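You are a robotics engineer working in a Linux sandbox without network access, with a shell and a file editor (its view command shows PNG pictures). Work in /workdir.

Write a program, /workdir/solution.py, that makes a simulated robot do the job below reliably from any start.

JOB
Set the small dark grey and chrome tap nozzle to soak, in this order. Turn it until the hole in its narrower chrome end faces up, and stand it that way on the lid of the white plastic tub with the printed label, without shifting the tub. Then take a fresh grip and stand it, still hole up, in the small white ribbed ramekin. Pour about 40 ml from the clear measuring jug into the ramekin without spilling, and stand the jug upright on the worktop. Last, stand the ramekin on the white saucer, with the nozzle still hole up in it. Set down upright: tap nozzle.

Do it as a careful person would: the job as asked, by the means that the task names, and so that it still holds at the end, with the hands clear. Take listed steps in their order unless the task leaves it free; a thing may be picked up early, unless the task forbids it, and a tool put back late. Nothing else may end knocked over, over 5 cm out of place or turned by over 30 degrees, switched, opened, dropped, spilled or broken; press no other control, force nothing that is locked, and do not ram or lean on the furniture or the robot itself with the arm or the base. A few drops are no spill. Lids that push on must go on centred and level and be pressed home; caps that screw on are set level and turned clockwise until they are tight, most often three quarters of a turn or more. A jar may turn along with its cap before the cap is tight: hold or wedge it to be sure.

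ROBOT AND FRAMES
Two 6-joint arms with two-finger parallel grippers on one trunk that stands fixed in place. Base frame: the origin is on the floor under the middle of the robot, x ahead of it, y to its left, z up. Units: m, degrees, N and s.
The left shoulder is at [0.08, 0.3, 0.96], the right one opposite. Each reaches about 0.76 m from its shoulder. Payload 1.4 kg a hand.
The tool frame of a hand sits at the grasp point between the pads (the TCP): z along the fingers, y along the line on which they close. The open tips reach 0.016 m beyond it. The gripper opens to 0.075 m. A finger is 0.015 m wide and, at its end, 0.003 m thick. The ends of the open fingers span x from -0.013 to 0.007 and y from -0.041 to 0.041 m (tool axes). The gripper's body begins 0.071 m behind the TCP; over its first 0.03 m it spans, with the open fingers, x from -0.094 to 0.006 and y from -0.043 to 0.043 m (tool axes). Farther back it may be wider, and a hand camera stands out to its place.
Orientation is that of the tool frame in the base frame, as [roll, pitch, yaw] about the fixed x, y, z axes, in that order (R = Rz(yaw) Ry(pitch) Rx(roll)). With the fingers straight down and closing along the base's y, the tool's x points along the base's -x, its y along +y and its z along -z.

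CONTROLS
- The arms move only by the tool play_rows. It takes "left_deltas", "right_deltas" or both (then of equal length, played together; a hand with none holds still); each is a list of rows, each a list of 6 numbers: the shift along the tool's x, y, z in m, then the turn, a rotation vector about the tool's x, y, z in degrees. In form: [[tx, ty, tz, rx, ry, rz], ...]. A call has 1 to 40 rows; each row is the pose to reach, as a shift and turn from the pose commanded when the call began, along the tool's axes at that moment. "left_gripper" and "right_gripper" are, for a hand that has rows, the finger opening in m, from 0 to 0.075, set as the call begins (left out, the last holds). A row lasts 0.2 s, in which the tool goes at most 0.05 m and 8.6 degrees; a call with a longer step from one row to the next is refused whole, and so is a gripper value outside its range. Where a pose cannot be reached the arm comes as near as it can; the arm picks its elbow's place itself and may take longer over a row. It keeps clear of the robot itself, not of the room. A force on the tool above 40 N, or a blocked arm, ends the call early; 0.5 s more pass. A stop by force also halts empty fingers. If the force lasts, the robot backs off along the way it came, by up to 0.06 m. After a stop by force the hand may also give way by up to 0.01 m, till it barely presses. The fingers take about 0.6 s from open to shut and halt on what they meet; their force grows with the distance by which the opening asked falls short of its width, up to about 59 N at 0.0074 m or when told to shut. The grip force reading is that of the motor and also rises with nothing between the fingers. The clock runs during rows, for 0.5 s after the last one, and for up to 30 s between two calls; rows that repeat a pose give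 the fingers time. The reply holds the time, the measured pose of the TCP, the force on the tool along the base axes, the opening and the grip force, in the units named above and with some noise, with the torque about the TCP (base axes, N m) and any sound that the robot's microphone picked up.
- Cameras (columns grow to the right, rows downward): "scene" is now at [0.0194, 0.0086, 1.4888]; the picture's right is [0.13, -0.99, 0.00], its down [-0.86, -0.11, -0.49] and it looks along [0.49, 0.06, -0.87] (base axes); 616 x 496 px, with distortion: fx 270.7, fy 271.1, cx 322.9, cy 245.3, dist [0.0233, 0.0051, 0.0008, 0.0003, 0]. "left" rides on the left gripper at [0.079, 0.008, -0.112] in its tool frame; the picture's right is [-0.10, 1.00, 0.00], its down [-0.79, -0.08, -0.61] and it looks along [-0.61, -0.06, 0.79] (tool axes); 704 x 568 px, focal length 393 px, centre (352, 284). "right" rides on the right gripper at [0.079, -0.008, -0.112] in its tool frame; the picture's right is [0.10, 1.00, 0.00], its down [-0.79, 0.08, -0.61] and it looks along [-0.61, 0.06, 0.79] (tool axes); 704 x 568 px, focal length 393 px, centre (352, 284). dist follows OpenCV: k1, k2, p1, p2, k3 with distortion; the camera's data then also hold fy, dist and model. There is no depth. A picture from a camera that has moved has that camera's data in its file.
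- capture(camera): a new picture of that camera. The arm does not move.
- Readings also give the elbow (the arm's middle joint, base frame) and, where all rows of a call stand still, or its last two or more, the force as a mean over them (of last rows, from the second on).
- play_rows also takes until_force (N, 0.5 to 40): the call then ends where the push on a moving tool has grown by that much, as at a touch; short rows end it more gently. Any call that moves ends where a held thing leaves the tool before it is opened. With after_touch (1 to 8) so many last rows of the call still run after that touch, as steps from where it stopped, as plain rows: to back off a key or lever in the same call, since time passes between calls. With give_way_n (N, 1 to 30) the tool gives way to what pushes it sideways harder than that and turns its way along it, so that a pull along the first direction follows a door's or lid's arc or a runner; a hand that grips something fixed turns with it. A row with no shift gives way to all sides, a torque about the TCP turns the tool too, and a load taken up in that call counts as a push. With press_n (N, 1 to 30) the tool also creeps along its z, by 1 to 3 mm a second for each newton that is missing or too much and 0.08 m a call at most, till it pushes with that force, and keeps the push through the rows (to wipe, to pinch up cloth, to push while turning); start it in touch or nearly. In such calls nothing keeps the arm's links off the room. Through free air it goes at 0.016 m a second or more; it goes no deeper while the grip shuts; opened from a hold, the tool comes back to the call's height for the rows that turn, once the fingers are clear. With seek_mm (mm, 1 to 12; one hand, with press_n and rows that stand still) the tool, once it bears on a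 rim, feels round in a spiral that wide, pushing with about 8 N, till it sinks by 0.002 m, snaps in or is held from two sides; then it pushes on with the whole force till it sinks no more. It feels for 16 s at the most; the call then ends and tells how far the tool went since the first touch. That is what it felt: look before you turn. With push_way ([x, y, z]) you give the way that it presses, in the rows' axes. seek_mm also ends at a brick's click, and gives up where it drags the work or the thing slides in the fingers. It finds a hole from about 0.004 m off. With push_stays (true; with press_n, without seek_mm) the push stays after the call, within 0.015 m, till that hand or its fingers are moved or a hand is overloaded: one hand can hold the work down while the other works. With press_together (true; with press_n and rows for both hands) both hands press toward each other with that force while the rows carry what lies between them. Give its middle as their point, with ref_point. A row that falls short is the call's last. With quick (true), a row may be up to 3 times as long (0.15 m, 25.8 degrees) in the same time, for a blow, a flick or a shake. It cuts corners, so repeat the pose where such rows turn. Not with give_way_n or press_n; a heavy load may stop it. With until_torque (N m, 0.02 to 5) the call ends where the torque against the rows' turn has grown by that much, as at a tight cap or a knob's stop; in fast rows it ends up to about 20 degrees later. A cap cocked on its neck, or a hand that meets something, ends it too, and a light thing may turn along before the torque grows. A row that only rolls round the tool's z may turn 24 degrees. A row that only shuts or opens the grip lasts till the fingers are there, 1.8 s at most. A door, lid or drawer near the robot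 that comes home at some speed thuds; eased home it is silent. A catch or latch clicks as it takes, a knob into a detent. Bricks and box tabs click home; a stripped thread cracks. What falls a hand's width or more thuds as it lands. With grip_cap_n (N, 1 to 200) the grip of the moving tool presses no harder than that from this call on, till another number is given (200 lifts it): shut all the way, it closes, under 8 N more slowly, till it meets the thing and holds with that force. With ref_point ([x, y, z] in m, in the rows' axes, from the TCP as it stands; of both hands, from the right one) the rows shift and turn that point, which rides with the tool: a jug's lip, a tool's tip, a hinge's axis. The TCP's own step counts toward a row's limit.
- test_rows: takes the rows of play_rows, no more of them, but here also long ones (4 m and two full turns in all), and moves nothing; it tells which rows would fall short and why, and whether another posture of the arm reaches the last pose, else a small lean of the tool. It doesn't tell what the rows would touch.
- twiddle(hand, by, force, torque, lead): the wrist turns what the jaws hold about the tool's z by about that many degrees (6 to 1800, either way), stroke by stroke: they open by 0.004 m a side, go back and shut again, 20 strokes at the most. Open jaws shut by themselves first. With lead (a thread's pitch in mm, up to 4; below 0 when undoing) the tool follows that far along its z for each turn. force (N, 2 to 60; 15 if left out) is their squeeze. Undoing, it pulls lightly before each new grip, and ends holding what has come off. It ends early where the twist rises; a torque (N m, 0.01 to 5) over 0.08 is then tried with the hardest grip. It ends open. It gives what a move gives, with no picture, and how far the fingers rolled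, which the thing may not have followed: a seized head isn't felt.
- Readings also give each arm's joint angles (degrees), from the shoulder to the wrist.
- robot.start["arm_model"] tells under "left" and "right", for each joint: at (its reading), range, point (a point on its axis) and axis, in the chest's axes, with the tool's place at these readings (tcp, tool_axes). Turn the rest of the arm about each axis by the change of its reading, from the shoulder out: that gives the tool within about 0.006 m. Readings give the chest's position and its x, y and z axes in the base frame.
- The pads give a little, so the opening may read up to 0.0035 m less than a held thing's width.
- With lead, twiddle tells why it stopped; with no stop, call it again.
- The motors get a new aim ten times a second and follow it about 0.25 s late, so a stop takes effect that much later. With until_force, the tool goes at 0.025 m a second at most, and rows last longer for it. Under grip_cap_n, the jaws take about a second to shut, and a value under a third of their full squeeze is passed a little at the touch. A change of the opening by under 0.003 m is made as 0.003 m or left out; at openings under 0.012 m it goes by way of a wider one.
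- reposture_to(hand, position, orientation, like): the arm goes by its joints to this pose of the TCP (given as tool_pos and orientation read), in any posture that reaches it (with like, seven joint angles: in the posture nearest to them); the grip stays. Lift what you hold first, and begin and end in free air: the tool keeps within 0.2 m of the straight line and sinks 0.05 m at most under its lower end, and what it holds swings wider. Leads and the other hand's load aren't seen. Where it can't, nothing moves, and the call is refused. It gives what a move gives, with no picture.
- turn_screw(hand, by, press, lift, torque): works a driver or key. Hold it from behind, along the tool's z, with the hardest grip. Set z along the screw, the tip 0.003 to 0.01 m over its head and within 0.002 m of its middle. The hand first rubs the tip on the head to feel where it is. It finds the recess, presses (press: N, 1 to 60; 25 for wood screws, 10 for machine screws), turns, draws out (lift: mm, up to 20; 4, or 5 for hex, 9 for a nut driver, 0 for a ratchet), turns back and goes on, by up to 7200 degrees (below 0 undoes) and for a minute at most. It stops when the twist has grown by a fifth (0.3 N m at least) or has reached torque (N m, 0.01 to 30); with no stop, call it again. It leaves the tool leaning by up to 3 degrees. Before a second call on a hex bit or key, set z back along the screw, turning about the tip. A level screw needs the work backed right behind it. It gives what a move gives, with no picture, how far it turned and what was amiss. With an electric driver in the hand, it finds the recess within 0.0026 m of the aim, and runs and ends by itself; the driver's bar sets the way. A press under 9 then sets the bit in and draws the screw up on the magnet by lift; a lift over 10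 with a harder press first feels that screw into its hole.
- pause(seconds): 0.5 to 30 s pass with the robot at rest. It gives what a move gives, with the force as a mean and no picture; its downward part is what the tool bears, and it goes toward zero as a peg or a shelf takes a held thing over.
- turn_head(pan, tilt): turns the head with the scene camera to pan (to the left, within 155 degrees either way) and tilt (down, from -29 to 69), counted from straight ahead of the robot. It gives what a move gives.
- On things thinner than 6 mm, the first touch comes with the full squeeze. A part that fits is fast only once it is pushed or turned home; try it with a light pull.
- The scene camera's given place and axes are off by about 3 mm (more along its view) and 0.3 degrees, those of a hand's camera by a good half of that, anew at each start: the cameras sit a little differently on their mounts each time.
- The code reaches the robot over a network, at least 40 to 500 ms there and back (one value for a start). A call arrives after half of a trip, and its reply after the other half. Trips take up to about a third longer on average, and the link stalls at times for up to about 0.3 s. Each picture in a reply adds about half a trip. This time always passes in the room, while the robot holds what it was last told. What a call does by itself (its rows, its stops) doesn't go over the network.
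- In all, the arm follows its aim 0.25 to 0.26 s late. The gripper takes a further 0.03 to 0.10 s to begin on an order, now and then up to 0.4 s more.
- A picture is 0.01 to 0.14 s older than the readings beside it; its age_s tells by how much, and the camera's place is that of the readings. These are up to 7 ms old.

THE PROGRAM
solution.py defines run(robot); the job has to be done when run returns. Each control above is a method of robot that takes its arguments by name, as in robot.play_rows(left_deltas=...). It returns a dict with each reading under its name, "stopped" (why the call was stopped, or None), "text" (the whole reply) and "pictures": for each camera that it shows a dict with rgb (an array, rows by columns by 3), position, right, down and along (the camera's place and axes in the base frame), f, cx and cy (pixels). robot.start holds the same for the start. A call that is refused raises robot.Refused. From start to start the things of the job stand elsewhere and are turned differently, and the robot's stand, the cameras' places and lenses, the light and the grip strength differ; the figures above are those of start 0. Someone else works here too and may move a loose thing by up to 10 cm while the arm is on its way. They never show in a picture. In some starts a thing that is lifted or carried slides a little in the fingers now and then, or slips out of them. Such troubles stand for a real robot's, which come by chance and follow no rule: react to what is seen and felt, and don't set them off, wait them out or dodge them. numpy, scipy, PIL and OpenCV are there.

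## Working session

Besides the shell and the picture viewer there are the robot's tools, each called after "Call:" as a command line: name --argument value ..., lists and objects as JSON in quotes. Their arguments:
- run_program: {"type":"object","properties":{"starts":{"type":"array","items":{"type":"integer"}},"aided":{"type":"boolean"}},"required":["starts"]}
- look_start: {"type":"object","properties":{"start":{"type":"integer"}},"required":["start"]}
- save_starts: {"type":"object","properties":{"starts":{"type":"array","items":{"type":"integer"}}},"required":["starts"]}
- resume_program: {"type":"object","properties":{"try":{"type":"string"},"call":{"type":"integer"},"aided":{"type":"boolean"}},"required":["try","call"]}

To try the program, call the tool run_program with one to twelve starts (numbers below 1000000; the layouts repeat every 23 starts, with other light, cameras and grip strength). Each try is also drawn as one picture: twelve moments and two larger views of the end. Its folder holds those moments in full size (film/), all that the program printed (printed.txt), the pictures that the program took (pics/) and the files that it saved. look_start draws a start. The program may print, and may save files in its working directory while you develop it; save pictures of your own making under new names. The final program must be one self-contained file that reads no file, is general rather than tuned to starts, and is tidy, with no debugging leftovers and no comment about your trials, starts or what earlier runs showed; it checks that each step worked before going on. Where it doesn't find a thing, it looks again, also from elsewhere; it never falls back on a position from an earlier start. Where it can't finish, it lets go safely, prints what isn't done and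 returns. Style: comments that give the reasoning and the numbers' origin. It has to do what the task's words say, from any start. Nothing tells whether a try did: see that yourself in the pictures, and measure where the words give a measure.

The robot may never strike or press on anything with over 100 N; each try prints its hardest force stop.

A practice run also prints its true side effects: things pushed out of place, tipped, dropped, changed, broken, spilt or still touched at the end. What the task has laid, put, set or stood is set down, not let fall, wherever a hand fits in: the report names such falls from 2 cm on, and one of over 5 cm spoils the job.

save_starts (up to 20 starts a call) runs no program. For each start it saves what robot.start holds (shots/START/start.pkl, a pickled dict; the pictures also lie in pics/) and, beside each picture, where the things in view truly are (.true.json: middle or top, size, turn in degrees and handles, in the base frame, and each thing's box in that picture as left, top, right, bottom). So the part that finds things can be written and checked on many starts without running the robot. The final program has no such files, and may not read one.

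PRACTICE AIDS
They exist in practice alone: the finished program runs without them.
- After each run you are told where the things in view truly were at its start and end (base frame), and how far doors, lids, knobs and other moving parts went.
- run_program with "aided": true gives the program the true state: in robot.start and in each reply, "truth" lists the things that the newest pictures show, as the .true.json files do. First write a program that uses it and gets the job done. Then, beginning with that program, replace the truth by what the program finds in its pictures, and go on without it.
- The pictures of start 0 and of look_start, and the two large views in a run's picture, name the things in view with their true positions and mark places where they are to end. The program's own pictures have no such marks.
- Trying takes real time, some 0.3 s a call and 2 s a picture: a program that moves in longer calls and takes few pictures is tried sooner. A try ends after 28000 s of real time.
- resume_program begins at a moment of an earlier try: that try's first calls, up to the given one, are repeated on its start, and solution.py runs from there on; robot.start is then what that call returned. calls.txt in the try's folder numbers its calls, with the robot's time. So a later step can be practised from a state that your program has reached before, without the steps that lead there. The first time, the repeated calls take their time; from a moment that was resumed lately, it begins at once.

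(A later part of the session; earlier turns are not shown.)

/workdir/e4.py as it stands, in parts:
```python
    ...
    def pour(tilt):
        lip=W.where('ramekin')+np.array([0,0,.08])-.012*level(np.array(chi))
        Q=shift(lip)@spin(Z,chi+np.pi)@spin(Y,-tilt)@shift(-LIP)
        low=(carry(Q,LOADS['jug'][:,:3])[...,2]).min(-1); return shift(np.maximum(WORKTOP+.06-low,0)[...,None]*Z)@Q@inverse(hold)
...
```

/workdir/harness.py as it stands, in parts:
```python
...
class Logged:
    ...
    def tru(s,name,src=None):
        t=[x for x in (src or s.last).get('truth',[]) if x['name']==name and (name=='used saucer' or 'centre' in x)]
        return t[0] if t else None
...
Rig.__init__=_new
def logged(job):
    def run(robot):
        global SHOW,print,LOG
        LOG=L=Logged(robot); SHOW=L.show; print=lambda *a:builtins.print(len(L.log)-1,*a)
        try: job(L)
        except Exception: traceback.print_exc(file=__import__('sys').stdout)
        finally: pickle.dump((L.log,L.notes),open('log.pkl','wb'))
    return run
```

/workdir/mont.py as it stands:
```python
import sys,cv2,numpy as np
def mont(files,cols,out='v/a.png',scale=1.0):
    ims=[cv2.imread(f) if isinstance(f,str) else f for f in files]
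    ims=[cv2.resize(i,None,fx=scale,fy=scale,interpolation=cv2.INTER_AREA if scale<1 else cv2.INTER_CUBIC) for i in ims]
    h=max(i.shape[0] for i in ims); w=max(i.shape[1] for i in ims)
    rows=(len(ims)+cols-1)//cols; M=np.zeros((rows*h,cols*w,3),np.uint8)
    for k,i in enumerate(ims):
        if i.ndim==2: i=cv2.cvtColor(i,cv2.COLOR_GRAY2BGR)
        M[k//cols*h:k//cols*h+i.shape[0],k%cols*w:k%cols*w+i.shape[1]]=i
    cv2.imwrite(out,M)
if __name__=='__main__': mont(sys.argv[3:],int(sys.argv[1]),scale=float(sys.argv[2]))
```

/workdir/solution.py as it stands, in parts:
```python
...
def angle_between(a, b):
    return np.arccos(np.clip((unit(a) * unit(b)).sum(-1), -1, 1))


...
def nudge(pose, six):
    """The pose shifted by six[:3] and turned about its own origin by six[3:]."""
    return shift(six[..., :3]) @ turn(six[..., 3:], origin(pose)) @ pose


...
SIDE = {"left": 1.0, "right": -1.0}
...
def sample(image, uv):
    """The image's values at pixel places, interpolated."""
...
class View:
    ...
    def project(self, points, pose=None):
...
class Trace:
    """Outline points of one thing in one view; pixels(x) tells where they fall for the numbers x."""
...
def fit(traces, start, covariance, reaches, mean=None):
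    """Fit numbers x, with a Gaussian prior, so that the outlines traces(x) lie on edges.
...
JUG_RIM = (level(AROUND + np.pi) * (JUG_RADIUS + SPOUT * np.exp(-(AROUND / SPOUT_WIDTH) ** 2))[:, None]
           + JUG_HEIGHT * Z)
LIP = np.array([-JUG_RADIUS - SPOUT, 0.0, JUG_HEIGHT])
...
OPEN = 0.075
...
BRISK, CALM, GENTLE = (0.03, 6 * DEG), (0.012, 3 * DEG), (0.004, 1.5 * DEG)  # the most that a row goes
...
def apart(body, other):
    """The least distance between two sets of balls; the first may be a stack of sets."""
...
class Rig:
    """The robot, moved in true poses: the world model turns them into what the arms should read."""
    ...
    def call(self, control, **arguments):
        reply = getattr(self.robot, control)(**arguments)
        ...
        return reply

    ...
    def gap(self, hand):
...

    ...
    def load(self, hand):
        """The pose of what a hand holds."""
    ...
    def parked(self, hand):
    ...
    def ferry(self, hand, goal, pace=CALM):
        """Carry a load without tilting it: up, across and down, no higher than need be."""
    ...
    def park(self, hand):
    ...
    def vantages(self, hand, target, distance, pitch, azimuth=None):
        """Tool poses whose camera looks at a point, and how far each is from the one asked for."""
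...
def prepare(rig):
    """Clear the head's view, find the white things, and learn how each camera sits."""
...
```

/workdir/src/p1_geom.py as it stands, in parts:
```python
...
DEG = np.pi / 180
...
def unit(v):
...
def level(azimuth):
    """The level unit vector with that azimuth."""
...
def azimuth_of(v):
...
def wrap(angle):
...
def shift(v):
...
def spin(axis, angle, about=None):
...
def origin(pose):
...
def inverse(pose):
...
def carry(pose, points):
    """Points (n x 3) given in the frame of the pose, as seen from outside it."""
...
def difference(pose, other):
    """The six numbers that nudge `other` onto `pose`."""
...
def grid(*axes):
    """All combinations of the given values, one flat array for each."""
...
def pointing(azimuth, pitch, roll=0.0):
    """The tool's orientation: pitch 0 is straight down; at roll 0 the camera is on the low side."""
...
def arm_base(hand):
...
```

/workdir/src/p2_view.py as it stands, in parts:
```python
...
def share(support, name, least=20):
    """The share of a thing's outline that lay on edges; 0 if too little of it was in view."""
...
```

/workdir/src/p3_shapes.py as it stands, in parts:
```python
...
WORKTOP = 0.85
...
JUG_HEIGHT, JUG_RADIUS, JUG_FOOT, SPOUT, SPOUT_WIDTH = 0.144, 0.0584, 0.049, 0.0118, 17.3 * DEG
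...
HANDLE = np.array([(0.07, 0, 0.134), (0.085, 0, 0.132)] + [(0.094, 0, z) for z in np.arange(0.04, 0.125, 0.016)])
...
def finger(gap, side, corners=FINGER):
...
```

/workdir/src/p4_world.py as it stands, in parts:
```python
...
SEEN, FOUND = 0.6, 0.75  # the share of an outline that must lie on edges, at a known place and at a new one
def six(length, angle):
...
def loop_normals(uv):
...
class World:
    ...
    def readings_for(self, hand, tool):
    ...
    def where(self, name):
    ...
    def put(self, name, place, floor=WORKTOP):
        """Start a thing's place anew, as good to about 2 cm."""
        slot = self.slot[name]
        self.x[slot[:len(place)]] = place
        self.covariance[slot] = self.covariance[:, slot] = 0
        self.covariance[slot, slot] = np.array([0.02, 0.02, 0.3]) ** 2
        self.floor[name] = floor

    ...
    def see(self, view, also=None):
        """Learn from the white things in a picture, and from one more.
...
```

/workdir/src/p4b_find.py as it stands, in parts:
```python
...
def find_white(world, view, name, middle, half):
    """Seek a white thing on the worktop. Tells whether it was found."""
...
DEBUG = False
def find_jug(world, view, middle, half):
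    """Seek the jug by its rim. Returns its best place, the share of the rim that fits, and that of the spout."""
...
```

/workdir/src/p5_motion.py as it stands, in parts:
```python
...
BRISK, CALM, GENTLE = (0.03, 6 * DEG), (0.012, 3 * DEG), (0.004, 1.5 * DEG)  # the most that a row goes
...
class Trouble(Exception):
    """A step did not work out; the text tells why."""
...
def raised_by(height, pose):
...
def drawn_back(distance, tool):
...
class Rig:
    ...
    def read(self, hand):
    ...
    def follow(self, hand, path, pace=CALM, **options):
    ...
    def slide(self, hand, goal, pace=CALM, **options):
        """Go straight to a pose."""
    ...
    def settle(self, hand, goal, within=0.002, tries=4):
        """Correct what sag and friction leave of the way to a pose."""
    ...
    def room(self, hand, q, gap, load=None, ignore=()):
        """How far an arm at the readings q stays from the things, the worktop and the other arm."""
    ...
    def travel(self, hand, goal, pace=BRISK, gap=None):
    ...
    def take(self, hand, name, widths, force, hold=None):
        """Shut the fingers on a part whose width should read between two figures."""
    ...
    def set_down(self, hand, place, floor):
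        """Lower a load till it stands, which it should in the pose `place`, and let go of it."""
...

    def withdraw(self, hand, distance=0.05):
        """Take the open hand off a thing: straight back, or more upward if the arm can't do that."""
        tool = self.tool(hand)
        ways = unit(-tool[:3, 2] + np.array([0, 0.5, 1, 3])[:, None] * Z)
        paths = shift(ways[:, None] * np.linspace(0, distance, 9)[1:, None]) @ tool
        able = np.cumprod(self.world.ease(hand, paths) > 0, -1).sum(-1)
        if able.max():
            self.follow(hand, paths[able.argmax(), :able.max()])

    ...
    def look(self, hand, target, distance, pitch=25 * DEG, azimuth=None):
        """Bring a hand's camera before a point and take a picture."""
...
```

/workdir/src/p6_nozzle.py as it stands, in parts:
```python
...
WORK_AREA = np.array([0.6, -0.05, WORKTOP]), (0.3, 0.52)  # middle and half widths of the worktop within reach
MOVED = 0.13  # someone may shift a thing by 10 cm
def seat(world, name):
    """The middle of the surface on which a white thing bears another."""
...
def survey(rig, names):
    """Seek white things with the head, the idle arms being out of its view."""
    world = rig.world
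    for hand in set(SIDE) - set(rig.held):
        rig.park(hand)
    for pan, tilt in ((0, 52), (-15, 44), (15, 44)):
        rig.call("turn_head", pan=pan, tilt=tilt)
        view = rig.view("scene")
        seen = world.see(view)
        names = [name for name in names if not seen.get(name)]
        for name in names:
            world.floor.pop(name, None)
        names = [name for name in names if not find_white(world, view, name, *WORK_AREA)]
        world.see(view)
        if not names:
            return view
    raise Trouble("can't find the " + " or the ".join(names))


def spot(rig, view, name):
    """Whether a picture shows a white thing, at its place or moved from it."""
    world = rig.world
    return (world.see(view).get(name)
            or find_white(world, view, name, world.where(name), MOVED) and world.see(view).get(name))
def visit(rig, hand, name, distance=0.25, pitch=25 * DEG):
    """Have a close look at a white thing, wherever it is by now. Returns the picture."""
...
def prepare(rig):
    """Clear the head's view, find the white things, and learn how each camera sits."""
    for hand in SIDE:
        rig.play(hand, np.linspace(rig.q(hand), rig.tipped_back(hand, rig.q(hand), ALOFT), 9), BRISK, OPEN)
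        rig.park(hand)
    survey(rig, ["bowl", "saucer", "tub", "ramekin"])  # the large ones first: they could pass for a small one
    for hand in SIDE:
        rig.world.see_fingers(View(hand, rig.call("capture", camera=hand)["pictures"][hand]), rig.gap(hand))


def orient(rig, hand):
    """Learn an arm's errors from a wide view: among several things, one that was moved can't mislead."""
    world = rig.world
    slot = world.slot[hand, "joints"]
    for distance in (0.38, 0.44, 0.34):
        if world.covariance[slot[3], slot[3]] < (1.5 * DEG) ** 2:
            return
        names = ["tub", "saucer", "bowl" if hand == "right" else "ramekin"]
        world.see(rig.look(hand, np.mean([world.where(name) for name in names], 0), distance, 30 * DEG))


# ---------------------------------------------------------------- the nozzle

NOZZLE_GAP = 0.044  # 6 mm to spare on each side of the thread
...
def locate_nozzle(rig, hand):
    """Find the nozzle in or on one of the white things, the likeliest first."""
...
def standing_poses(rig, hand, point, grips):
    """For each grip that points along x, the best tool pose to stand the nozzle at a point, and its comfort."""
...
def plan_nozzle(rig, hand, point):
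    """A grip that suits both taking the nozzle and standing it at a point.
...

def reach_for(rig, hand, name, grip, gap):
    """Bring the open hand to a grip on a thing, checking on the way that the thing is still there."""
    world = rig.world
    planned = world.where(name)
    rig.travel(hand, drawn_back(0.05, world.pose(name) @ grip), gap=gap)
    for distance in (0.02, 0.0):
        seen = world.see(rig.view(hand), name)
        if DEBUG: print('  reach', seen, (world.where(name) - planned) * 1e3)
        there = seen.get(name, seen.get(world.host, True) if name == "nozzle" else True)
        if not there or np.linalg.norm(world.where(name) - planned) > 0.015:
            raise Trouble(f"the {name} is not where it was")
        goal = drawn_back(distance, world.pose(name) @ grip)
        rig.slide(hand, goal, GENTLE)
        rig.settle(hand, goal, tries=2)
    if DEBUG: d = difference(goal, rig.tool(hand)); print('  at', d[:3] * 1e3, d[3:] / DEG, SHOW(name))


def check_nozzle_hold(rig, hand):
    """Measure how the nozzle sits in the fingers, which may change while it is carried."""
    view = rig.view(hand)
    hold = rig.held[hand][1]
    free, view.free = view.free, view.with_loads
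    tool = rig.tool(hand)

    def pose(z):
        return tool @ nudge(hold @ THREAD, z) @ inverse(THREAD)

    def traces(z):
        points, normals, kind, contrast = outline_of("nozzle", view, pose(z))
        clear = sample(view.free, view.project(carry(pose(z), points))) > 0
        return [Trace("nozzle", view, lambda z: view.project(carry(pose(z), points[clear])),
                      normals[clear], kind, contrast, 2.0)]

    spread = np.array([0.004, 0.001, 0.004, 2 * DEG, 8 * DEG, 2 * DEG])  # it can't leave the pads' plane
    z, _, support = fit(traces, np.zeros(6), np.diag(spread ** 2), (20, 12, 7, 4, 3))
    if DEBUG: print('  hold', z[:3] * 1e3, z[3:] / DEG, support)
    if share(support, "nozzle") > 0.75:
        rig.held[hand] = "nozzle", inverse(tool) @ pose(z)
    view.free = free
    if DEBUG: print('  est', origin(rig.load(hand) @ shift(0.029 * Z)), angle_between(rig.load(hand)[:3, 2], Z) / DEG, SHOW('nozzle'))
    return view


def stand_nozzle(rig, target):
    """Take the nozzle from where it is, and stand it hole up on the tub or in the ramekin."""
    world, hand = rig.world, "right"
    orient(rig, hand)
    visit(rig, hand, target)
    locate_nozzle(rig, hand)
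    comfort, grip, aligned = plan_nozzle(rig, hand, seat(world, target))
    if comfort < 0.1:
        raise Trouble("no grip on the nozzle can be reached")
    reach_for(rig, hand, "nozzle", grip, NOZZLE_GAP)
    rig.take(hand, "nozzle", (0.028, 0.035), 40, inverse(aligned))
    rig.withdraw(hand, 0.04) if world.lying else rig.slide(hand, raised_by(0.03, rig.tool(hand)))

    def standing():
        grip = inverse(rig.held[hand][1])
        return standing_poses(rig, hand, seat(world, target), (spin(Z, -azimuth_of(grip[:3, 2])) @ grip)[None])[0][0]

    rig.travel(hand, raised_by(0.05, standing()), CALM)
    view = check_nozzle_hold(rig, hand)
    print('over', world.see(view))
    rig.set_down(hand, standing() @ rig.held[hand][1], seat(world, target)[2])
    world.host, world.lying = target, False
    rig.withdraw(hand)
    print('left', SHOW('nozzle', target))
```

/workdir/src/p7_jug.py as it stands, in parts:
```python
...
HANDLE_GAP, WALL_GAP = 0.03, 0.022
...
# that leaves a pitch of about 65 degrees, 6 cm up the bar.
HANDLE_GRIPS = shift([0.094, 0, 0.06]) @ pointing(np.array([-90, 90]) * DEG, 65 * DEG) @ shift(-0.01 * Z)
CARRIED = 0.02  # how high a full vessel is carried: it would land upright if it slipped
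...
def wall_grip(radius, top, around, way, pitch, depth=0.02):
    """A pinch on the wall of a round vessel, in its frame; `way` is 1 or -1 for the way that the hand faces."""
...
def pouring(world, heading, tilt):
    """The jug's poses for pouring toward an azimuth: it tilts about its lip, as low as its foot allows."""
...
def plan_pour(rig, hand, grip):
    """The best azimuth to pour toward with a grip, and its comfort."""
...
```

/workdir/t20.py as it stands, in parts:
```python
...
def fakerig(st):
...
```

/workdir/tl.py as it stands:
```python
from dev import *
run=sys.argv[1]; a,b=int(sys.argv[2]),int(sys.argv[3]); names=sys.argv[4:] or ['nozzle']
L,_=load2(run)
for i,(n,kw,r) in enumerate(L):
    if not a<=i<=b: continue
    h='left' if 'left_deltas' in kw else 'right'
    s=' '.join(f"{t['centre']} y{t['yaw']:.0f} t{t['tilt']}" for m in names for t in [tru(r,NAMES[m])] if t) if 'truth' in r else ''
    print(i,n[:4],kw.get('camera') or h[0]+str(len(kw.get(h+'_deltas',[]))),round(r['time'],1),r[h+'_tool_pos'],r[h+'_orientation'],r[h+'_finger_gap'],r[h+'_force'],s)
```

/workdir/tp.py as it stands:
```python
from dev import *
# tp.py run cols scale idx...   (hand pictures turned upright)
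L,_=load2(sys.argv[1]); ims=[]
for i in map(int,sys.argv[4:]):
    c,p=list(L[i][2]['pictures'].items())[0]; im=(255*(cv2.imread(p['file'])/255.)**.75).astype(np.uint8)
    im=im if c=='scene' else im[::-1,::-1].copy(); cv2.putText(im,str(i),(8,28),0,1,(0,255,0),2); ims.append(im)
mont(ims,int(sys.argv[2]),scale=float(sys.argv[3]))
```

```bash
cd /workdir; python3 - <<'E'
def sub(f,a,b,n=1):
    s=open(f).read(); assert a in s,(f,a); open(f,'w').write(s.replace(a,b,n))
s=open('src/p6_nozzle.py').read()
a=s.index("def reach_for("); b=s.index("def check_nozzle_hold")
s=s[:a]+s[b:]
new='''def confirm(rig, hand, name):
    """Check from where the hand is that nobody has moved a thing; the head looks if the hand can't."""
    world = rig.world
    before = world.where(name)
    for camera in (hand, "scene"):
        seen = world.see(rig.view(camera), name)
        if DEBUG: print('  confirm', camera, seen, (world.where(name) - before)[:2] * 1e3)
        there = seen.get(name, seen.get(world.host) if name == "nozzle" else None)
        if np.linalg.norm(world.where(name) - before) > 0.015:
            break
        if there or there is None and camera == "scene":
            return
    raise Trouble(f"the {name} is not where it was")


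def reach_for(rig, hand, name, grip, gap, back):
    """Bring the open hand to a grip on a thing; back(distance, pose) tells the way that it comes."""
    world = rig.world
    rig.travel(hand, back(0.05, world.pose(name) @ grip), gap=gap)
    confirm(rig, hand, name)
    for distance in (0.03, 0.0):
        goal = back(distance, world.pose(name) @ grip)
        rig.slide(hand, goal, GENTLE)
        rig.settle(hand, goal, tries=2)
    if DEBUG: d = difference(goal, rig.tool(hand)); print('  at', d[:3] * 1e3, d[3:] / DEG, world.pose(name)[:3, 3], SHOW(name))


'''
a=s.index("# ---------------------------------------------------------------- the nozzle")
s=s[:a]+new+s[a:]
s=s.replace('reach_for(rig, hand, "nozzle", grip, NOZZLE_GAP)','reach_for(rig, hand, "nozzle", grip, NOZZLE_GAP, drawn_back)')
s=s.replace('''    print('over', world.see(view))
''','''    confirm(rig, hand, target)
''').replace("    view = check_nozzle_hold(rig, hand)\n","    check_nozzle_hold(rig, hand)\n")
s=s.replace("    print('left', SHOW('nozzle', target))","    if DEBUG: print('left', SHOW('nozzle', target))")
s=s.replace('''    free, view.free = view.free, view.with_loads
''','''    view.free = view.with_loads
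''').replace("    view.free = free\n","").replace("SHOW('nozzle'))\n    return view\n","SHOW('nozzle'))\n")
s=s.replace('if share(support, "nozzle") > 0.75:','if share(support, "nozzle", 50) > FOUND:')
s=s.replace('''    orient(rig, hand)
    visit(rig, hand, target)
    locate_nozzle(rig, hand)
    comfort, grip, aligned = plan_nozzle(rig, hand, seat(world, target))''','''    # In the ramekin it stands a little aside, which leaves more room for the stream and for a finger.
    aside = 0.009 * level(-120 * DEG) * (target == "ramekin")
    orient(rig, hand)
    visit(rig, hand, target)
    locate_nozzle(rig, hand)
    comfort, grip, aligned = plan_nozzle(rig, hand, seat(world, target) + aside)''')
s=s.replace("return standing_poses(rig, hand, seat(world, target), (spin(Z, -azimuth_of(grip[:3, 2])) @ grip)[None])[0][0]",
 "grip = spin(Z, -azimuth_of(grip[:3, 2])) @ grip\n        return standing_poses(rig, hand, seat(world, target) + aside, grip[None])[0][0]")
s=s.replace('''        view = rig.view("scene")
        seen = world.see(view)
        names = [name for name in names if not seen.get(name)]
        for name in names:
            world.floor.pop(name, None)
        names = [name for name in names if not find_white(world, view, name, *WORK_AREA)]
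        world.see(view)
        if not names:
            return view
''','''        view = rig.view("scene")
        seen = world.see(view)
        names = [name for name in names if not seen.get(name)]
        for name in names:
            world.floor.pop(name, None)
        names = [name for name in names if name == "jug" or not find_white(world, view, name, *WORK_AREA)]
        world.see(view)
        if "jug" in names:
            place, rim, _ = find_jug(world, view, *WORK_AREA)
            if DEBUG: print('jug', place, rim, _, SHOW('jug'))
            if rim > 0.68:  # chance lines reach 0.6
                world.put("jug", place)
                names.remove("jug")
        if not names:
            return
''').replace('"""Seek white things with the head,','"""Seek things with the head,')
s=s.replace('["bowl", "saucer", "tub", "ramekin"])  # the large','["bowl", "saucer", "tub", "ramekin", "jug"])  # the large')
open('src/p6_nozzle.py','w').write(s)
sub('src/p5_motion.py','''    def withdraw(self, hand, distance=0.05):
        """Take the open hand off a thing: straight back, or more upward if the arm can't do that."""
        tool = self.tool(hand)
        ways = unit(-tool[:3, 2] + np.array([0, 0.5, 1, 3])[:, None] * Z)''','''    def withdraw(self, hand, distance=0.05, upward=0.0):
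        """Take the hand off a thing: straight back and so much upward, or more upward if the arm can't do that."""
        tool = self.tool(hand)
        ways = unit(-tool[:3, 2] + (upward + np.array([0, 0.5, 1, 3]))[:, None] * Z)''')
E
cat >> src/p7_jug.py <<'E'


def locate_jug(rig, hand):
    """Find how the jug stands and is turned. Its spout is faint, so two views have to agree."""
    world = rig.world
    turns = []
    for aside in np.array([-15, 25, -45, 5, 50, -30]) * DEG:
        before = world.where("jug")
        view = rig.look(hand, before + JUG_HEIGHT * Z, 0.22, 15 * DEG, azimuth_of(before - arm_base(hand)) + aside)
        world.see(view)
        place, rim, spout = find_jug(world, view, before, MOVED)
        if DEBUG: print('  jug', place[:2], place[2] / DEG, rim, spout, SHOW('jug'))
        if rim < FOUND:
            survey(rig, ["jug"])
            continue
        if np.linalg.norm(place[:2] - before[:2]) > 0.02:
            turns = []
        if not turns or abs(wrap(place[2] - world.x[world.slot["jug"]][2])) > 6 * DEG:
            world.put("jug", place)
        world.see(view, "jug")
        if spout > 0.5:
            if any(abs(wrap(place[2] - earlier)) < 6 * DEG for earlier in turns):
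                return
            turns.append(place[2])
    raise Trouble("can't make out the jug's spout")


def handle_comfort(rig, hand, poses):
    """How well the hand can take the jug by its handle and lift it, in each of these poses."""
    tools = poses @ HANDLE_GRIP
    ways = np.stack([tools, drawn_back(0.05, tools), raised_by(CARRIED, tools)], -3)
    return rig.comfort(hand, ways, HANDLE_GAP, 0.015, ["jug"], ("jug", inverse(HANDLE_GRIP)), 0.0).min(-1)


def plan_turn(rig, hand):
    """A pinch on the jug's rim and a turn that brings the handle to the hand, or as near as one stroke can."""
    world = rig.world
    jug = world.pose("jug")
    turns = np.arange(-180, 181, 5) * DEG
    value = np.minimum(handle_comfort(rig, hand, jug @ spin(Z, turns)), 1.0)
    side = azimuth_of(origin(jug) - arm_base(hand)) + 100 * DEG  # the middle of the turns that suit the arm
    left = np.abs(wrap(azimuth_of(jug[:3, 0]) + turns - side))
    around, way, pitch = grid(np.arange(-140, 141, 10) * DEG, [-1, 1], np.array([24, 40]) * DEG)
    grips = wall_grip(JUG_RADIUS - 0.002, JUG_HEIGHT, around, way, pitch)
    tools = (jug @ spin(Z, turns)) @ grips[:, None]
    able = rig.comfort(hand, raised_by([0.0, 0.03], tools[..., None, :, :]), WALL_GAP, 0.02, ["jug"]).min(-1)
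    handle = carry(raised_by(0.01, jug @ spin(Z, turns)), HANDLE)
    able = np.minimum(able, world.room(handle, 0.01, ["jug"]) / 0.01)
    middle = len(turns) // 2
    for half in (able[:, middle:], able[:, middle::-1]):  # a stroke is as good as its worst part
        half[:] = np.minimum.accumulate(half, 1)
    score = np.minimum(able, 0.6) + 0.5 * np.clip(value, 0, 1) - 0.3 * left - 0.05 * np.abs(turns) - 0.5 * pitch[:, None]
    score[(able < 0.25) | (np.abs(around) < 40 * DEG)[:, None]] = -np.inf  # the handle is in the way there
    k, n = np.unravel_index(np.argmax(score), score.shape)
    if DEBUG: print('turn', around[k] / DEG, way[k], pitch[k] / DEG, turns[n] / DEG, able[k, n], value[n], left[n] / DEG)
    if not np.isfinite(score[k, n]) or n == middle:
        raise Trouble("the jug's handle can't be turned toward the hand")
    return grips[k], turns[n]


def turn_jug(rig, hand):
    """Pinch the jug's rim, lift it a little and turn it on the spot."""
    world = rig.world
    grip, angle = plan_turn(rig, hand)
    reach_for(rig, hand, "jug", grip, WALL_GAP, raised_by)
    start = world.pose("jug")
    rig.take(hand, "jug", (0.0, 0.008), 200)  # so thin a wall hardly reads: the next look tells
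    rig.slide(hand, raised_by(0.015, start @ grip), GENTLE)
    rig.settle(hand, raised_by(0.015, start @ grip), 0.003, 2)
    rig.follow(hand, raised_by(0.015, start @ spin(Z, np.linspace(0, angle, 24)) @ grip))
    rig.set_down(hand, start @ spin(Z, angle), WORKTOP)
    rig.withdraw(hand, 0.045, 9)


def take_jug(rig, hand):
    world = rig.world
    orient(rig, hand)
    for _ in range(5):
        locate_jug(rig, hand)
        if handle_comfort(rig, hand, world.pose("jug")) > 0.6:
            reach_for(rig, hand, "jug", HANDLE_GRIP, HANDLE_GAP, drawn_back)
            rig.take(hand, "jug", (0.005, 0.013), 200)
            return
        turn_jug(rig, hand)
    raise Trouble("the jug's handle stays out of reach")
E
python3 - <<'E'
def sub(f,a,b,n=1):
    s=open(f).read(); assert a in s,(f,a); open(f,'w').write(s.replace(a,b,n))
f='/workdir/src/p7_jug.py'
sub(f,"HANDLE_GRIPS = shift([0.094, 0, 0.06]) @ pointing(np.array([-90, 90]) * DEG, 65 * DEG) @ shift(-0.01 * Z)","HANDLE_GRIP = shift([0.094, 0, 0.06]) @ pointing(-90 * DEG, 65 * DEG) @ shift(-0.01 * Z)")
sub(f,'''["jug"], ("jug", inverse(HANDLE_GRIP)), 0.0).min(-1)''','''["jug"]).min(-1)''')
E
cat > t29.py <<'E'
from t20 import *
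import dev
for st in range(23):
    rig=fakerig(st); W=rig.world; t=time.time(); print(st,round(W.x[W.slot['jug']][2]/DEG),end=' ')
    for k in range(4):
        c=handle_comfort(rig,'left',W.pose('jug'))
        if c>.6: break
        g,a=plan_turn(rig,'left'); W.x[W.slot['jug'][2]]+=a
    print('   ->',k,round(W.x[W.slot['jug']][2]/DEG),round(time.time()-t,1))
E
python3 t29.py
```

```text
0 -115 turn -80.0 -1 40.0 -119.99999999999999 0.8107607255125827 1.0 20.439745501158917
   -> 1 -235 0.8
1 -83 turn 130.0 -1 24.0 115.0 0.6213090225616964 1.0 69.93575166262085
   -> 1 32 0.4
2 36    -> 0 36 0.0
3 19 turn 40.0 -1 24.0 80.0 1.0 1.0 1.6297972607740718
   -> 1 99 0.3
4 -33 turn 80.0 -1 24.0 110.0 0.6389467578428377 1.0 22.985351795151935
   -> 1 77 0.3
5 -100 turn -100.0 -1 40.0 -130.0 0.6063269362498322 1.0 33.48690253782311
   -> 1 -230 0.2
6 107    -> 0 107 0.0
7 -25 turn 70.0 -1 24.0 100.0 0.5814002383734891 1.0 11.008951735387882
   -> 1 75 0.2
8 58    -> 0 58 0.0
9 -126 turn -90.0 -1 24.0 -105.0 0.8086771803212482 1.0 31.131480196293296
   -> 1 -231 1.1
10 -157 turn -59.99999999999999 -1 24.0 -90.0 0.6542598594270232 1.0 22.476259521152475
   -> 1 -247 0.2
11 -160 turn 100.0 1 24.0 -100.0 0.5968550182151149 1.0 2.023869693499066
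   -> 1 -260 0.2
12 -68 turn 110.0 -1 24.0 119.99999999999999 0.583803597603227 1.0 47.31413713649878
   -> 1 52 0.4
13 161    -> 0 161 0.0
14 -165 turn -59.99999999999999 -1 24.0 -80.0 0.7207490004055258 1.0 27.87360364534469
   -> 1 -245 0.2
15 166 turn -40.0 -1 24.0 -75.0 0.6850836333550016 1.0 0.7492455741910286
   -> 1 91 0.2
16 107    -> 0 107 0.0
17 -89 turn -110.0 -1 40.0 -115.0 0.7018384176012178 1.0 55.57428293199854
   -> 1 -204 0.2
18 124    -> 0 124 0.0
19 -60 turn -100.0 1 24.0 100.0 0.6003867988585958 1.0 56.76724849078533
   -> 1 40 0.8
20 -68 turn -100.0 1 40.0 119.99999999999999 0.7105164120396135 1.0 41.30973001762913
   -> 1 52 0.2
21 85    -> 0 85 0.0
22 160 turn -40.0 -1 24.0 -65.0 0.9172348570674895 1.0 1.023813868107593
   -> 1 95 0.3
```

```bash
cd /workdir; python3 - <<'E'
def sub(f,a,b,n=1):
    s=open(f).read(); assert a in s,(f,a); open(f,'w').write(s.replace(a,b,n))
sub('src/p4_world.py','''        slot = self.slot[name]
        self.x[slot[:len(place)]] = place''','''        slot = self.slot[name]
        if name == self.host:  # the nozzle rides along
            self.x[self.slot["nozzle"][:2]] += place[:2] - self.x[slot[:2]]
        self.x[slot[:len(place)]] = place''')
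sub('harness.py','''def logged(job):''','''def restored(L,run,call):
    log=pickle.load(open(f'/workdir/runs/{run}/log.pkl','rb'))[0]; rig=Rig.__new__(Rig); st=pickle.loads(log[call+1][2]['state'])
    rig.world=World.__new__(World); rig.world.__dict__.update(st.pop('world')); rig.__dict__.update(st); rig.robot=L; rig.readings={}
    for _,_,r in log[:call+1]: rig.readings.update(r)
    L.log[:]=log[:call+1]; L.last={**rig.readings,**L.last}; rig.readings.pop('state',None); L.rig=rig; return rig
def logged(job):''')
E
cat > src/p8_pour.py <<'E'
# ---------------------------------------------------------------- pouring

def watch(rig, hand, pourer, heading):
    """Put a hand's camera where it sees into the ramekin from across the jug, clear of the pour."""
    world = rig.world
    target = world.where("ramekin") + 0.035 * Z
    poses, cost = rig.vantages(hand, target, 0.24, 20 * DEG, heading + np.pi - 20 * DEG)
    comfort = rig.comfort(hand, poses, OPEN, 0.06)
    sight = target + np.linspace(0.2, 1, 12)[:, None] * (origin(poses @ world.mounts[hand]) - target)[:, None]
    comfort = np.minimum(comfort, world.room(sight, 0.04, ["ramekin", "nozzle", "worktop"]) / 0.01)
    poses, cost, comfort = poses[comfort > 0.3], cost[comfort > 0.3], comfort[comfort > 0.3]
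    body = rig.body(hand, world.readings_for(hand, poses)[0], OPEN)
    for jug in pouring(world, heading, np.array([0, 45, 70, 90]) * DEG):
        q = world.readings_for(pourer, jug @ HANDLE_GRIP)[0]
        comfort = np.minimum(comfort, apart(body, rig.body(pourer, q, 0.01, ("jug", inverse(HANDLE_GRIP)))) / 0.06)
    if not (comfort > 0.3).any():
        raise Trouble("no place to watch the pour from")
    rig.travel(hand, poses[np.argmin(cost + 10 * np.maximum(0.6 - comfort, 0))], gap=OPEN)
    return rig.view(hand)


def check_jug_hold(rig, hand, view):
    """Measure in the other hand's picture how the jug hangs in the fingers: it droops, and it may slide."""
    tool, hold = rig.tool(hand), rig.held[hand][1]

    def pose(z):
        return nudge(tool, z) @ hold

    def traces(z):
        uv = view.project(carry(pose(z), JUG_RIM))
        clear = sample(view.with_loads, uv) > 0
        return [Trace("jug", view, lambda z: view.project(carry(pose(z), JUG_RIM[clear])),
                      loop_normals(uv)[clear], "line", 5.0, 1.5)]

    view.free, free = view.with_loads, view.free
    z, _, support = fit(traces, np.zeros(6), np.diag(six(0.004, 2.5 * DEG) ** 2), (24, 16, 10, 6, 4, 3))
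    view.free = free
    if DEBUG: print('  jug hold', z[:3] * 1e3, z[3:] / DEG, support, 'lip', (carry(pose(z), [LIP]) - carry(pose(0 * z), [LIP]))[0] * 1e3)
    if share(support, "jug", 50) > SEEN:
        rig.held[hand] = "jug", inverse(tool) @ pose(z)
    return share(support, "jug", 50) > SEEN
E
cat > e7.py <<'E'
def insist(rig,f,*a):
    for k in range(3):
        try: return f(rig,*a)
        except Trouble as e:
            print('TROUBLE',e,SHOW('nozzle','jug'))
            for h in list(rig.held):
                if rig.gap(h)<.001: del rig.held[h]
            if rig.held: raise
            for h in SIDE:
                if not rig.parked(h): rig.withdraw(h)
    raise Trouble('gave up')
def jugerr(rig):
    E=rig.load('left'); t=LOG.tru('measuring jug'); c=origin(E@shift([.0145,0,.0725]))
    return f"true-est {((t['centre']-c)*1e3).round(0)} tilt {t['tilt']} est {angle_between(E[:3,2],Z)/DEG:.1f} t={LOG.last['time']:.1f}"
def job(L):
    rig=Rig(L); prepare(rig); W=rig.world
    for t in ('tub','ramekin'): insist(rig,stand_nozzle,t)
    rig.park('right')
    insist(rig,take_jug); h='left'
    home=rig.source[h][0]
    heading,c=plan_pour(rig,h,HANDLE_GRIP); print('heading',heading/DEG,c)
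    v=watch(rig,'right',h,heading); print(W.see(v,'nozzle'),W.where('nozzle')-W.where('ramekin'),SHOW('nozzle','ramekin'))
    rig.slide(h,raised_by(CARRIED,rig.tool(h)),GENTLE); print(jugerr(rig))
    rig.ferry(h,pouring(W,heading,0.)); print(jugerr(rig))
    v=rig.view('right'); print(W.see(v))
    def tilt(a,pace=CALM): rig.follow(h,pouring(W,heading,np.atleast_1d(a)*DEG)@inverse(rig.held[h][1]),pace)
    tilt(np.arange(0,46,5)); 
    for k in range(2):
        v=rig.view('right'); W.see(v); check_jug_hold(rig,h,v); print(jugerr(rig)); rig.settle(h,pouring(W,heading,45*DEG)@inverse(rig.held[h][1]))
    tilt([50,55]); v=rig.view('right'); W.see(v); check_jug_hold(rig,h,v); print(jugerr(rig))
    for a in np.arange(57,72,2):
        tilt(a,GENTLE); rig.view('right'); print(a,jugerr(rig))
    for k in range(4): rig.call('pause',seconds=.5); rig.view('right'); print(jugerr(rig))
    tilt(np.arange(70,-1,-5)); rig.view('right')
    rig.ferry(h,raised_by(CARRIED,home)); rig.set_down(h,home,WORKTOP); rig.withdraw(h); rig.view('right'); print(SHOW('jug'))
    rig.park(h); rig.view('right')
run=logged(job)
E
cat src/p*.py harness.py e7.py > solution.py; python3 -c "import solution"
```

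```text
(no output)
```

Call:
run_program --starts '[0,6]' --aided true

```text
start 0: the program ran to its end; ended at 159 s after 67 calls; force stops 0; side effects: none; picture: runs/011_start0/film.png
truly, at the start (base frame, m): tap nozzle middle [0.555, -0.302, 0.876], turned 159.0 degrees; tub lid middle [0.483, -0.085, 0.936], turned 131.0 degrees; ramekin top [0.42, 0.084, 0.858], turned -98.0 degrees; measuring jug middle [0.507, 0.323, 0.922], turned -115.0 degrees; ramekin middle [0.42, 0.084, 0.873], turned -98.0 degrees; right worktop top [0.72, -0.15, 0.85], turned -90.0 degrees; used saucer top [0.662, -0.02, 0.856], turned -91.0 degrees; noodle bowl middle [0.55, -0.3, 0.892], turned -90.0 degrees; scouring paste tub middle [0.483, -0.085, 0.896], turned 131.0 degrees; top drawer middle [0.674, 0.25, 0.734], slid to 0.0 (shut 0.0, open 0.575); teaspoon middle [0.685, 0.205, 0.857], turned -68.0 degrees; tumbler middle [0.715, 0.325, 0.896], turned -90.0 degrees; mug middle [0.695, 0.42, 0.897], turned 145.0 degrees; left food cupboard door middle [0.429, -0.251, 0.486], turned to 0.0 degrees (shut 0.0, open 108.0)
truly, at the end (base frame, m): tap nozzle middle [0.419, 0.08, 0.887], turned -50.0 degrees; tub lid middle [0.483, -0.085, 0.936], turned 131.0 degrees; ramekin top [0.42, 0.084, 0.858], turned -98.0 degrees; measuring jug middle [0.507, 0.323, 0.922], turned -115.0 degrees; ramekin middle [0.42, 0.084, 0.873], turned -98.0 degrees; right worktop top [0.72, -0.15, 0.85], turned -90.0 degrees; used saucer top [0.662, -0.02, 0.856], turned -91.0 degrees
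truly, parts that move: top drawer slides from 0 (shut) to 575 (open) mm: 0 at the start, 0 to 0 on the way, 0 at the end; left food cupboard door turns from 0 (shut) to 108 (open) degrees: 0 at the start, 0 to 0 on the way, 0 at the end; kettle switch turns from 0 (shut) to 14 (open) degrees: 0 at the start, 0 to 0 on the way, 0 at the end; kettle lid turns from 0 (shut) to 82 (open) degrees: -0 at the start, -0 to -0 on the way, -0 at the end; electric pot heat dial turns from 210 (shut) to 0 (open) degrees: 210 at the start, 210 to 210 on the way, 210 at the end; kitchen scale tare button slides from 0 (shut) to 2 (open) mm: -0 at the start, -0 to -0 on the way, -0 at the end; second drawer slides from 0 (shut) to 575 (open) mm: 0 at the start, 0 to 0 on the way, 0 at the end
6 jug [ 0.5076  0.3422 -0.3433] 0.8166666666666667 0.6666666666666666 jug:[0.507, 0.323, 0.922] y-115 t0
14 nozzle bowl [(0.36904761904761907, array([ 0.5379, -0.2884, -0.0257]), False), (0.84375, array([ 0.5525, -0.2978, -1.6672]), True)]
14 plan 70.0 180.0 9.0 0.0 0.7071067811921239 1.0
16   confirm right {'bowl': False, 'nozzle': True} [-0.0964  0.061 ]
21   at [-0.6898  0.3914 -1.3261] [-0.0999  0.3649  0.1867] [ 0.5554 -0.269   0.8785] nozzle:[0.555, -0.302, 0.876] y159 t95
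22 gap 0.0314 nozzle:[0.555, -0.302, 0.876] y158 t95
26   hold [-5.7611  0.0368 -2.3754] [-0.0792  5.9985 -0.1638] {'nozzle': (43, 33)}
26   est [ 0.4809 -0.0805  1.029 ] 0.683884032372719 nozzle:[0.482, -0.086, 1.024] y-64 t0
27   confirm right {'bowl': True, 'saucer': True} [0.2793 0.3154]
28   confirm scene {'bowl': True} [0.2965 0.3145]
36 stood [ 0.4821 -0.08    0.9472] 1.358939067706755 nozzle:[0.484, -0.084, 0.974] y-64 t0
37 left nozzle:[0.484, -0.084, 0.974] y-64 t0 lid:[0.483, -0.085, 0.936] y131 t0
41 nozzle tub [(0.8611111111111112, array([ 0.4803, -0.0808, -0.0047]), False), (0.5606060606060606, array([ 0.5082, -0.0677, -2.6657]), True)]
41 plan 35.0 0.0 29.999999999999996 0.0 1.0 1.0
43   confirm right {'saucer': True, 'tub': True, 'ramekin': True, 'nozzle': True} [ 0.0456 -0.0399]
49   at [-0.0689  3.2999  1.0463] [ 0.3781 -0.3001  0.6842] [ 0.4804 -0.0808  0.945 ] nozzle:[0.484, -0.084, 0.974] y-64 t0
50 gap 0.0318 nozzle:[0.486, -0.087, 0.974] y-64 t0
53   hold [-8.3212  0.7527 14.1447] [ 0.5986 13.7979 -0.4635] {'nozzle': (70, 46)}
53   est [0.4141 0.0782 0.9401] 0.22279529527860198 nozzle:[0.42, 0.076, 0.94] y-48 t0
54   confirm right {'saucer': True, 'ramekin': True} [-0.1077  0.0259]
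65 stood [0.4141 0.0848 0.8586] 0.9139778442374917 nozzle:[0.419, 0.08, 0.887] y-50 t0
66 left nozzle:[0.419, 0.08, 0.887] y-50 t0 ramekin:[0.42, 0.084, 0.873] y-98 t0
Traceback (most recent call last):
  File "solution.py", line 1550, in run
    try: job(L)
         ~~~^^^
  File "solution.py", line 1572, in job
    insist(rig,take_jug); h='left'
    ~~~~~~^^^^^^^^^^^^^^
  File "solution.py", line 1556, in insist
    try: return f(rig,*a)
                ~^^^^^^^^
TypeError: take_jug() missing 1 required positional argument: 'hand'

start 6: the program ran to its end; ended at 150 s after 64 calls; force stops 0; side effects: none; picture: runs/011_start6/film.png
truly, at the start (base frame, m): tap nozzle middle [0.555, -0.302, 0.876], turned 159.0 degrees; tub lid middle [0.453, -0.133, 0.936], turned -89.0 degrees; ramekin top [0.456, 0.061, 0.858], turned 51.0 degrees; measuring jug middle [0.48, 0.291, 0.922], turned 107.0 degrees; ramekin middle [0.456, 0.061, 0.873], turned 51.0 degrees; right worktop top [0.72, -0.15, 0.85], turned -90.0 degrees; used saucer top [0.66, -0.096, 0.856], turned 7.0 degrees; scouring paste tub middle [0.453, -0.133, 0.896], turned -89.0 degrees; noodle bowl middle [0.55, -0.3, 0.892], turned -90.0 degrees; top drawer middle [0.674, 0.25, 0.734], slid to 0.0 (shut 0.0, open 0.575); teaspoon middle [0.685, 0.205, 0.857], turned -68.0 degrees; saucer middle [0.66, -0.096, 0.86], turned 7.0 degrees; tumbler middle [0.715, 0.325, 0.896], turned -90.0 degrees; mug middle [0.695, 0.42, 0.897], turned 145.0 degrees; left food cupboard door middle [0.429, -0.251, 0.486], turned to 0.0 degrees (shut 0.0, open 108.0); sink plug middle [0.688, 0.533, 0.865], turned -90.0 degrees
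truly, at the end (base frame, m): tap nozzle middle [0.456, 0.061, 0.887], turned -42.0 degrees; tub lid middle [0.453, -0.133, 0.936], turned -89.0 degrees; ramekin top [0.456, 0.061, 0.858], turned 51.0 degrees; measuring jug middle [0.48, 0.291, 0.922], turned 107.0 degrees; ramekin middle [0.456, 0.061, 0.873], turned 51.0 degrees; right worktop top [0.72, -0.15, 0.85], turned -90.0 degrees; used saucer top [0.66, -0.096, 0.856], turned 7.0 degrees
truly, parts that move: top drawer slides from 0 (shut) to 575 (open) mm: 0 at the start, 0 to 0 on the way, 0 at the end; left food cupboard door turns from 0 (shut) to 108 (open) degrees: 0 at the start, 0 to 0 on the way, 0 at the end; kettle switch turns from 0 (shut) to 14 (open) degrees: 0 at the start, 0 to 0 on the way, 0 at the end; kettle lid turns from 0 (shut) to 82 (open) degrees: -0 at the start, -0 to -0 on the way, -0 at the end; electric pot heat dial turns from 210 (shut) to 0 (open) degrees: 210 at the start, 210 to 210 on the way, 210 at the end; kitchen scale tare button slides from 0 (shut) to 2 (open) mm: -0 at the start, -0 to -0 on the way, -0 at the end; second drawer slides from 0 (shut) to 575 (open) mm: 0 at the start, 0 to 0 on the way, 0 at the end
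6 jug [0.4823 0.2807 1.8955] 0.9083333333333333 1.0 jug:[0.48, 0.291, 0.922] y107 t0
14 nozzle bowl [(0.2976190476190476, array([ 0.5439, -0.3081,  0.0014]), False), (0.8769230769230769, array([ 0.5514, -0.3007, -1.6783]), True)]
14 plan 70.0 180.0 9.0 0.0 0.7071067811921239 1.0
16   confirm right {'bowl': False, 'nozzle': True} [-0.0574 -0.0207]
21   at [ 0.643  -0.5019 -0.921 ] [ 0.1244 -0.0027  0.36  ] [ 0.5542 -0.2718  0.8785] nozzle:[0.555, -0.302, 0.876] y159 t95
22 gap 0.0313 nozzle:[0.555, -0.302, 0.877] y159 t95
26   hold [-2.3467 -0.3573 -0.559 ] [0.0886 0.3781 0.3922] {'nozzle': (45, 43)}
26   est [ 0.4499 -0.1313  1.0235] 0.6415528938456729 nozzle:[0.455, -0.136, 1.02] y-73 t1
27   confirm right {'bowl': True, 'saucer': True} [-0.1985  0.0761]
28   confirm scene {'bowl': True} [-0.1996  0.0381]
36 stood [ 0.4513 -0.1313  0.9463] 1.2241350173311143 nozzle:[0.455, -0.133, 0.974] y-72 t0
37 left nozzle:[0.455, -0.133, 0.974] y-72 t0 lid:[0.453, -0.133, 0.936] y-89 t0
41 nozzle tub [(0.9850746268656716, array([ 0.4508, -0.1323, -0.0132]), False), (0.5245901639344263, array([ 0.4765, -0.1196,  0.5107]), True)]
41 plan 35.0 0.0 20.0 0.0 1.0 1.0
43   confirm right {'bowl': True, 'saucer': True, 'tub': True, 'ramekin': True, 'nozzle': True} [-0.0473  0.0603]
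49   at [0.3063 0.035  1.4789] [ 0.0934 -0.2326  0.0639] [ 0.4507 -0.1322  0.945 ] nozzle:[0.455, -0.133, 0.974] y-72 t0
50 gap 0.0319 nozzle:[0.455, -0.134, 0.974] y-72 t0
53   hold [-2.4181  0.0783  2.6502] [-0.0809  6.6327 -0.0992] {'nozzle': (74, 66)}
53   est [0.4509 0.0521 0.9399] 6.4983672833091815 nozzle:[0.457, 0.048, 0.939] y-52 t1
54   confirm right {'saucer': True, 'ramekin': True} [-0.1176 -0.0188]
62 stood [0.4511 0.0576 0.8695] 1.1364649907921083 nozzle:[0.456, 0.061, 0.887] y-42 t0
63 left nozzle:[0.456, 0.061, 0.887] y-42 t0 ramekin:[0.456, 0.061, 0.873] y51 t0
Traceback (most recent call last):
  File "solution.py", line 1550, in run
    try: job(L)
         ~~~^^^
  File "solution.py", line 1572, in job
    insist(rig,take_jug); h='left'
    ~~~~~~^^^^^^^^^^^^^^
  File "solution.py", line 1556, in insist
    try: return f(rig,*a)
                ~^^^^^^^^
TypeError: take_jug() missing 1 required positional argument: 'hand'
```

```bash
cd /workdir; python3 tl.py 011_start6 51 63; python3 tl.py 011_start0 51 66; python3 tp.py 011_start6 2 1 26 53; cp v/a.png v/b.png; python3 tp.py 011_start0 2 1 26 53; python3 -c "
import cv2,numpy as np; cv2.imwrite('v/a.png',np.vstack([cv2.imread('v/b.png'),cv2.imread('v/a.png')]))"
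```

```text
51 play r5 118.7 [0.45, -0.1353, 1.0367] [-177.7, 36.5, -154.8] 0.0319 [-3.4, -0.6, -4.0] [0.455, -0.134, 1.005] y-72 t0
52 play r24 124.3 [0.4507, 0.0497, 0.9737] [-177.2, 36.9, -134.4] 0.0319 [1.1, 1.1, 0.2] [0.457, 0.048, 0.939] y-52 t1
53 capt right 124.3 [0.4507, 0.0497, 0.9737] [-177.2, 36.9, -134.4] 0.0319 [1.1, 1.1, 0.2] [0.457, 0.048, 0.939] y-52 t1
54 capt right 124.3 [0.4507, 0.0497, 0.9737] [-177.2, 36.9, -134.4] 0.0319 [1.1, 1.1, 0.2] [0.457, 0.048, 0.939] y-52 t1
55 play r9 128.2 [0.4438, 0.0555, 0.9353] [-176.7, 42.8, -120.3] 0.0319 [4.6, 4.7, 0.4] [0.448, 0.058, 0.9] y-38 t6
56 play r7 130.4 [0.4451, 0.0511, 0.9409] [-176.3, 43.0, -121.1] 0.0319 [3.3, 3.3, -0.4] [0.45, 0.054, 0.906] y-39 t6
57 play r5 132.2 [0.4459, 0.0544, 0.9379] [-176.4, 44.3, -120.7] 0.0319 [4.9, 4.5, 0.4] [0.452, 0.057, 0.903] y-39 t7
58 play r3 133.7 [0.4455, 0.0511, 0.9341] [-176.3, 43.5, -121.2] 0.0319 [-2.6, -1.3, -1.0] [0.451, 0.054, 0.9] y-40 t7
59 play r5 135.5 [0.4446, 0.0554, 0.9342] [-176.0, 44.2, -120.2] 0.0319 [1.3, 0.2, 0.4] [0.452, 0.056, 0.9] y-39 t7
60 play r3 136.9 [0.4475, 0.0539, 0.9332] [-175.8, 44.6, -120.5] 0.0319 [-0.5, 0.9, 0.8] [0.453, 0.057, 0.899] y-39 t8
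61 play r1 137.9 [0.446, 0.0532, 0.9322] [-175.9, 44.2, -120.6] 0.0319 [-0.3, -0.8, -0.6] [0.452, 0.056, 0.898] y-39 t7
62 play r2 139.3 [0.4469, 0.0533, 0.9323] [-175.9, 44.4, -120.6] 0.0478 [-1.5, 0.2, -0.2] [0.456, 0.061, 0.887] y-42 t0
63 play r8 141.7 [0.4268, 0.0257, 0.9636] [-176.2, 44.0, -120.7] 0.0478 [2.9, 3.9, 1.0] [0.456, 0.061, 0.887] y-42 t0
51 play r5 122.8 [0.4809, -0.0928, 1.0293] [-180.0, 33.9, -150.4] 0.0318 [-5.3, -2.4, -3.5] [0.485, -0.088, 1.004] y-64 t0
52 play r28 129.2 [0.4161, 0.0705, 0.9687] [-179.7, 34.9, -133.7] 0.0318 [-2.0, -2.2, -1.8] [0.42, 0.076, 0.94] y-48 t0
53 capt right 129.2 [0.4161, 0.0705, 0.9687] [-179.7, 34.9, -133.7] 0.0318 [-2.0, -2.2, -1.8] [0.42, 0.076, 0.94] y-48 t0
54 capt right 129.2 [0.4161, 0.0705, 0.9687] [-179.7, 34.9, -133.7] 0.0318 [-2.0, -2.2, -1.8] [0.42, 0.076, 0.94] y-48 t0
55 play r5 132.2 [0.411, 0.0761, 0.9387] [179.7, 35.4, -133.2] 0.0318 [-0.3, 1.3, 1.1] [0.416, 0.08, 0.91] y-47 t1
56 play r5 134.0 [0.414, 0.0727, 0.9367] [-179.9, 34.6, -133.6] 0.0318 [-4.5, -4.5, -1.3] [0.418, 0.078, 0.908] y-48 t0
57 play r7 136.2 [0.4153, 0.0732, 0.929] [-179.8, 34.9, -133.7] 0.0318 [1.0, 0.5, 1.1] [0.419, 0.079, 0.9] y-48 t0
58 play r3 137.8 [0.4125, 0.0733, 0.9238] [179.4, 34.7, -133.7] 0.0317 [5.4, 5.3, 0.8] [0.416, 0.078, 0.894] y-49 t4
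59 play r3 139.2 [0.4141, 0.0717, 0.9261] [-179.6, 34.6, -133.6] 0.0317 [-1.3, -1.5, -3.5] [0.417, 0.076, 0.897] y-50 t4
60 play r5 141.0 [0.4144, 0.0745, 0.9238] [179.9, 35.3, -133.6] 0.0317 [1.2, 2.4, 1.0] [0.418, 0.079, 0.895] y-49 t3
61 play r3 142.4 [0.4142, 0.075, 0.9218] [179.6, 35.4, -133.6] 0.0317 [1.0, 1.0, 1.2] [0.418, 0.079, 0.893] y-49 t3
62 play r3 143.8 [0.4153, 0.0748, 0.92] [179.8, 35.6, -133.7] 0.0317 [0.7, 0.6, 1.5] [0.419, 0.08, 0.891] y-49 t3
63 play r3 145.2 [0.4144, 0.0765, 0.9168] [179.8, 35.8, -133.5] 0.0317 [2.2, 1.6, 2.3] [0.419, 0.08, 0.888] y-49 t3
64 play r3 146.6 [0.4144, 0.0765, 0.917] [179.8, 35.8, -133.5] 0.0317 [-0.1, -0.8, 0.0] [0.419, 0.08, 0.888] y-49 t3
65 play r2 148.2 [0.4145, 0.0764, 0.9169] [179.8, 35.8, -133.5] 0.0477 [-0.8, -1.6, 0.0] [0.419, 0.08, 0.887] y-50 t0
66 play r8 150.7 [0.3963, 0.0541, 0.9528] [179.8, 35.4, -133.6] 0.0477 [2.2, 3.7, 1.2] [0.419, 0.08, 0.887] y-50 t0
```

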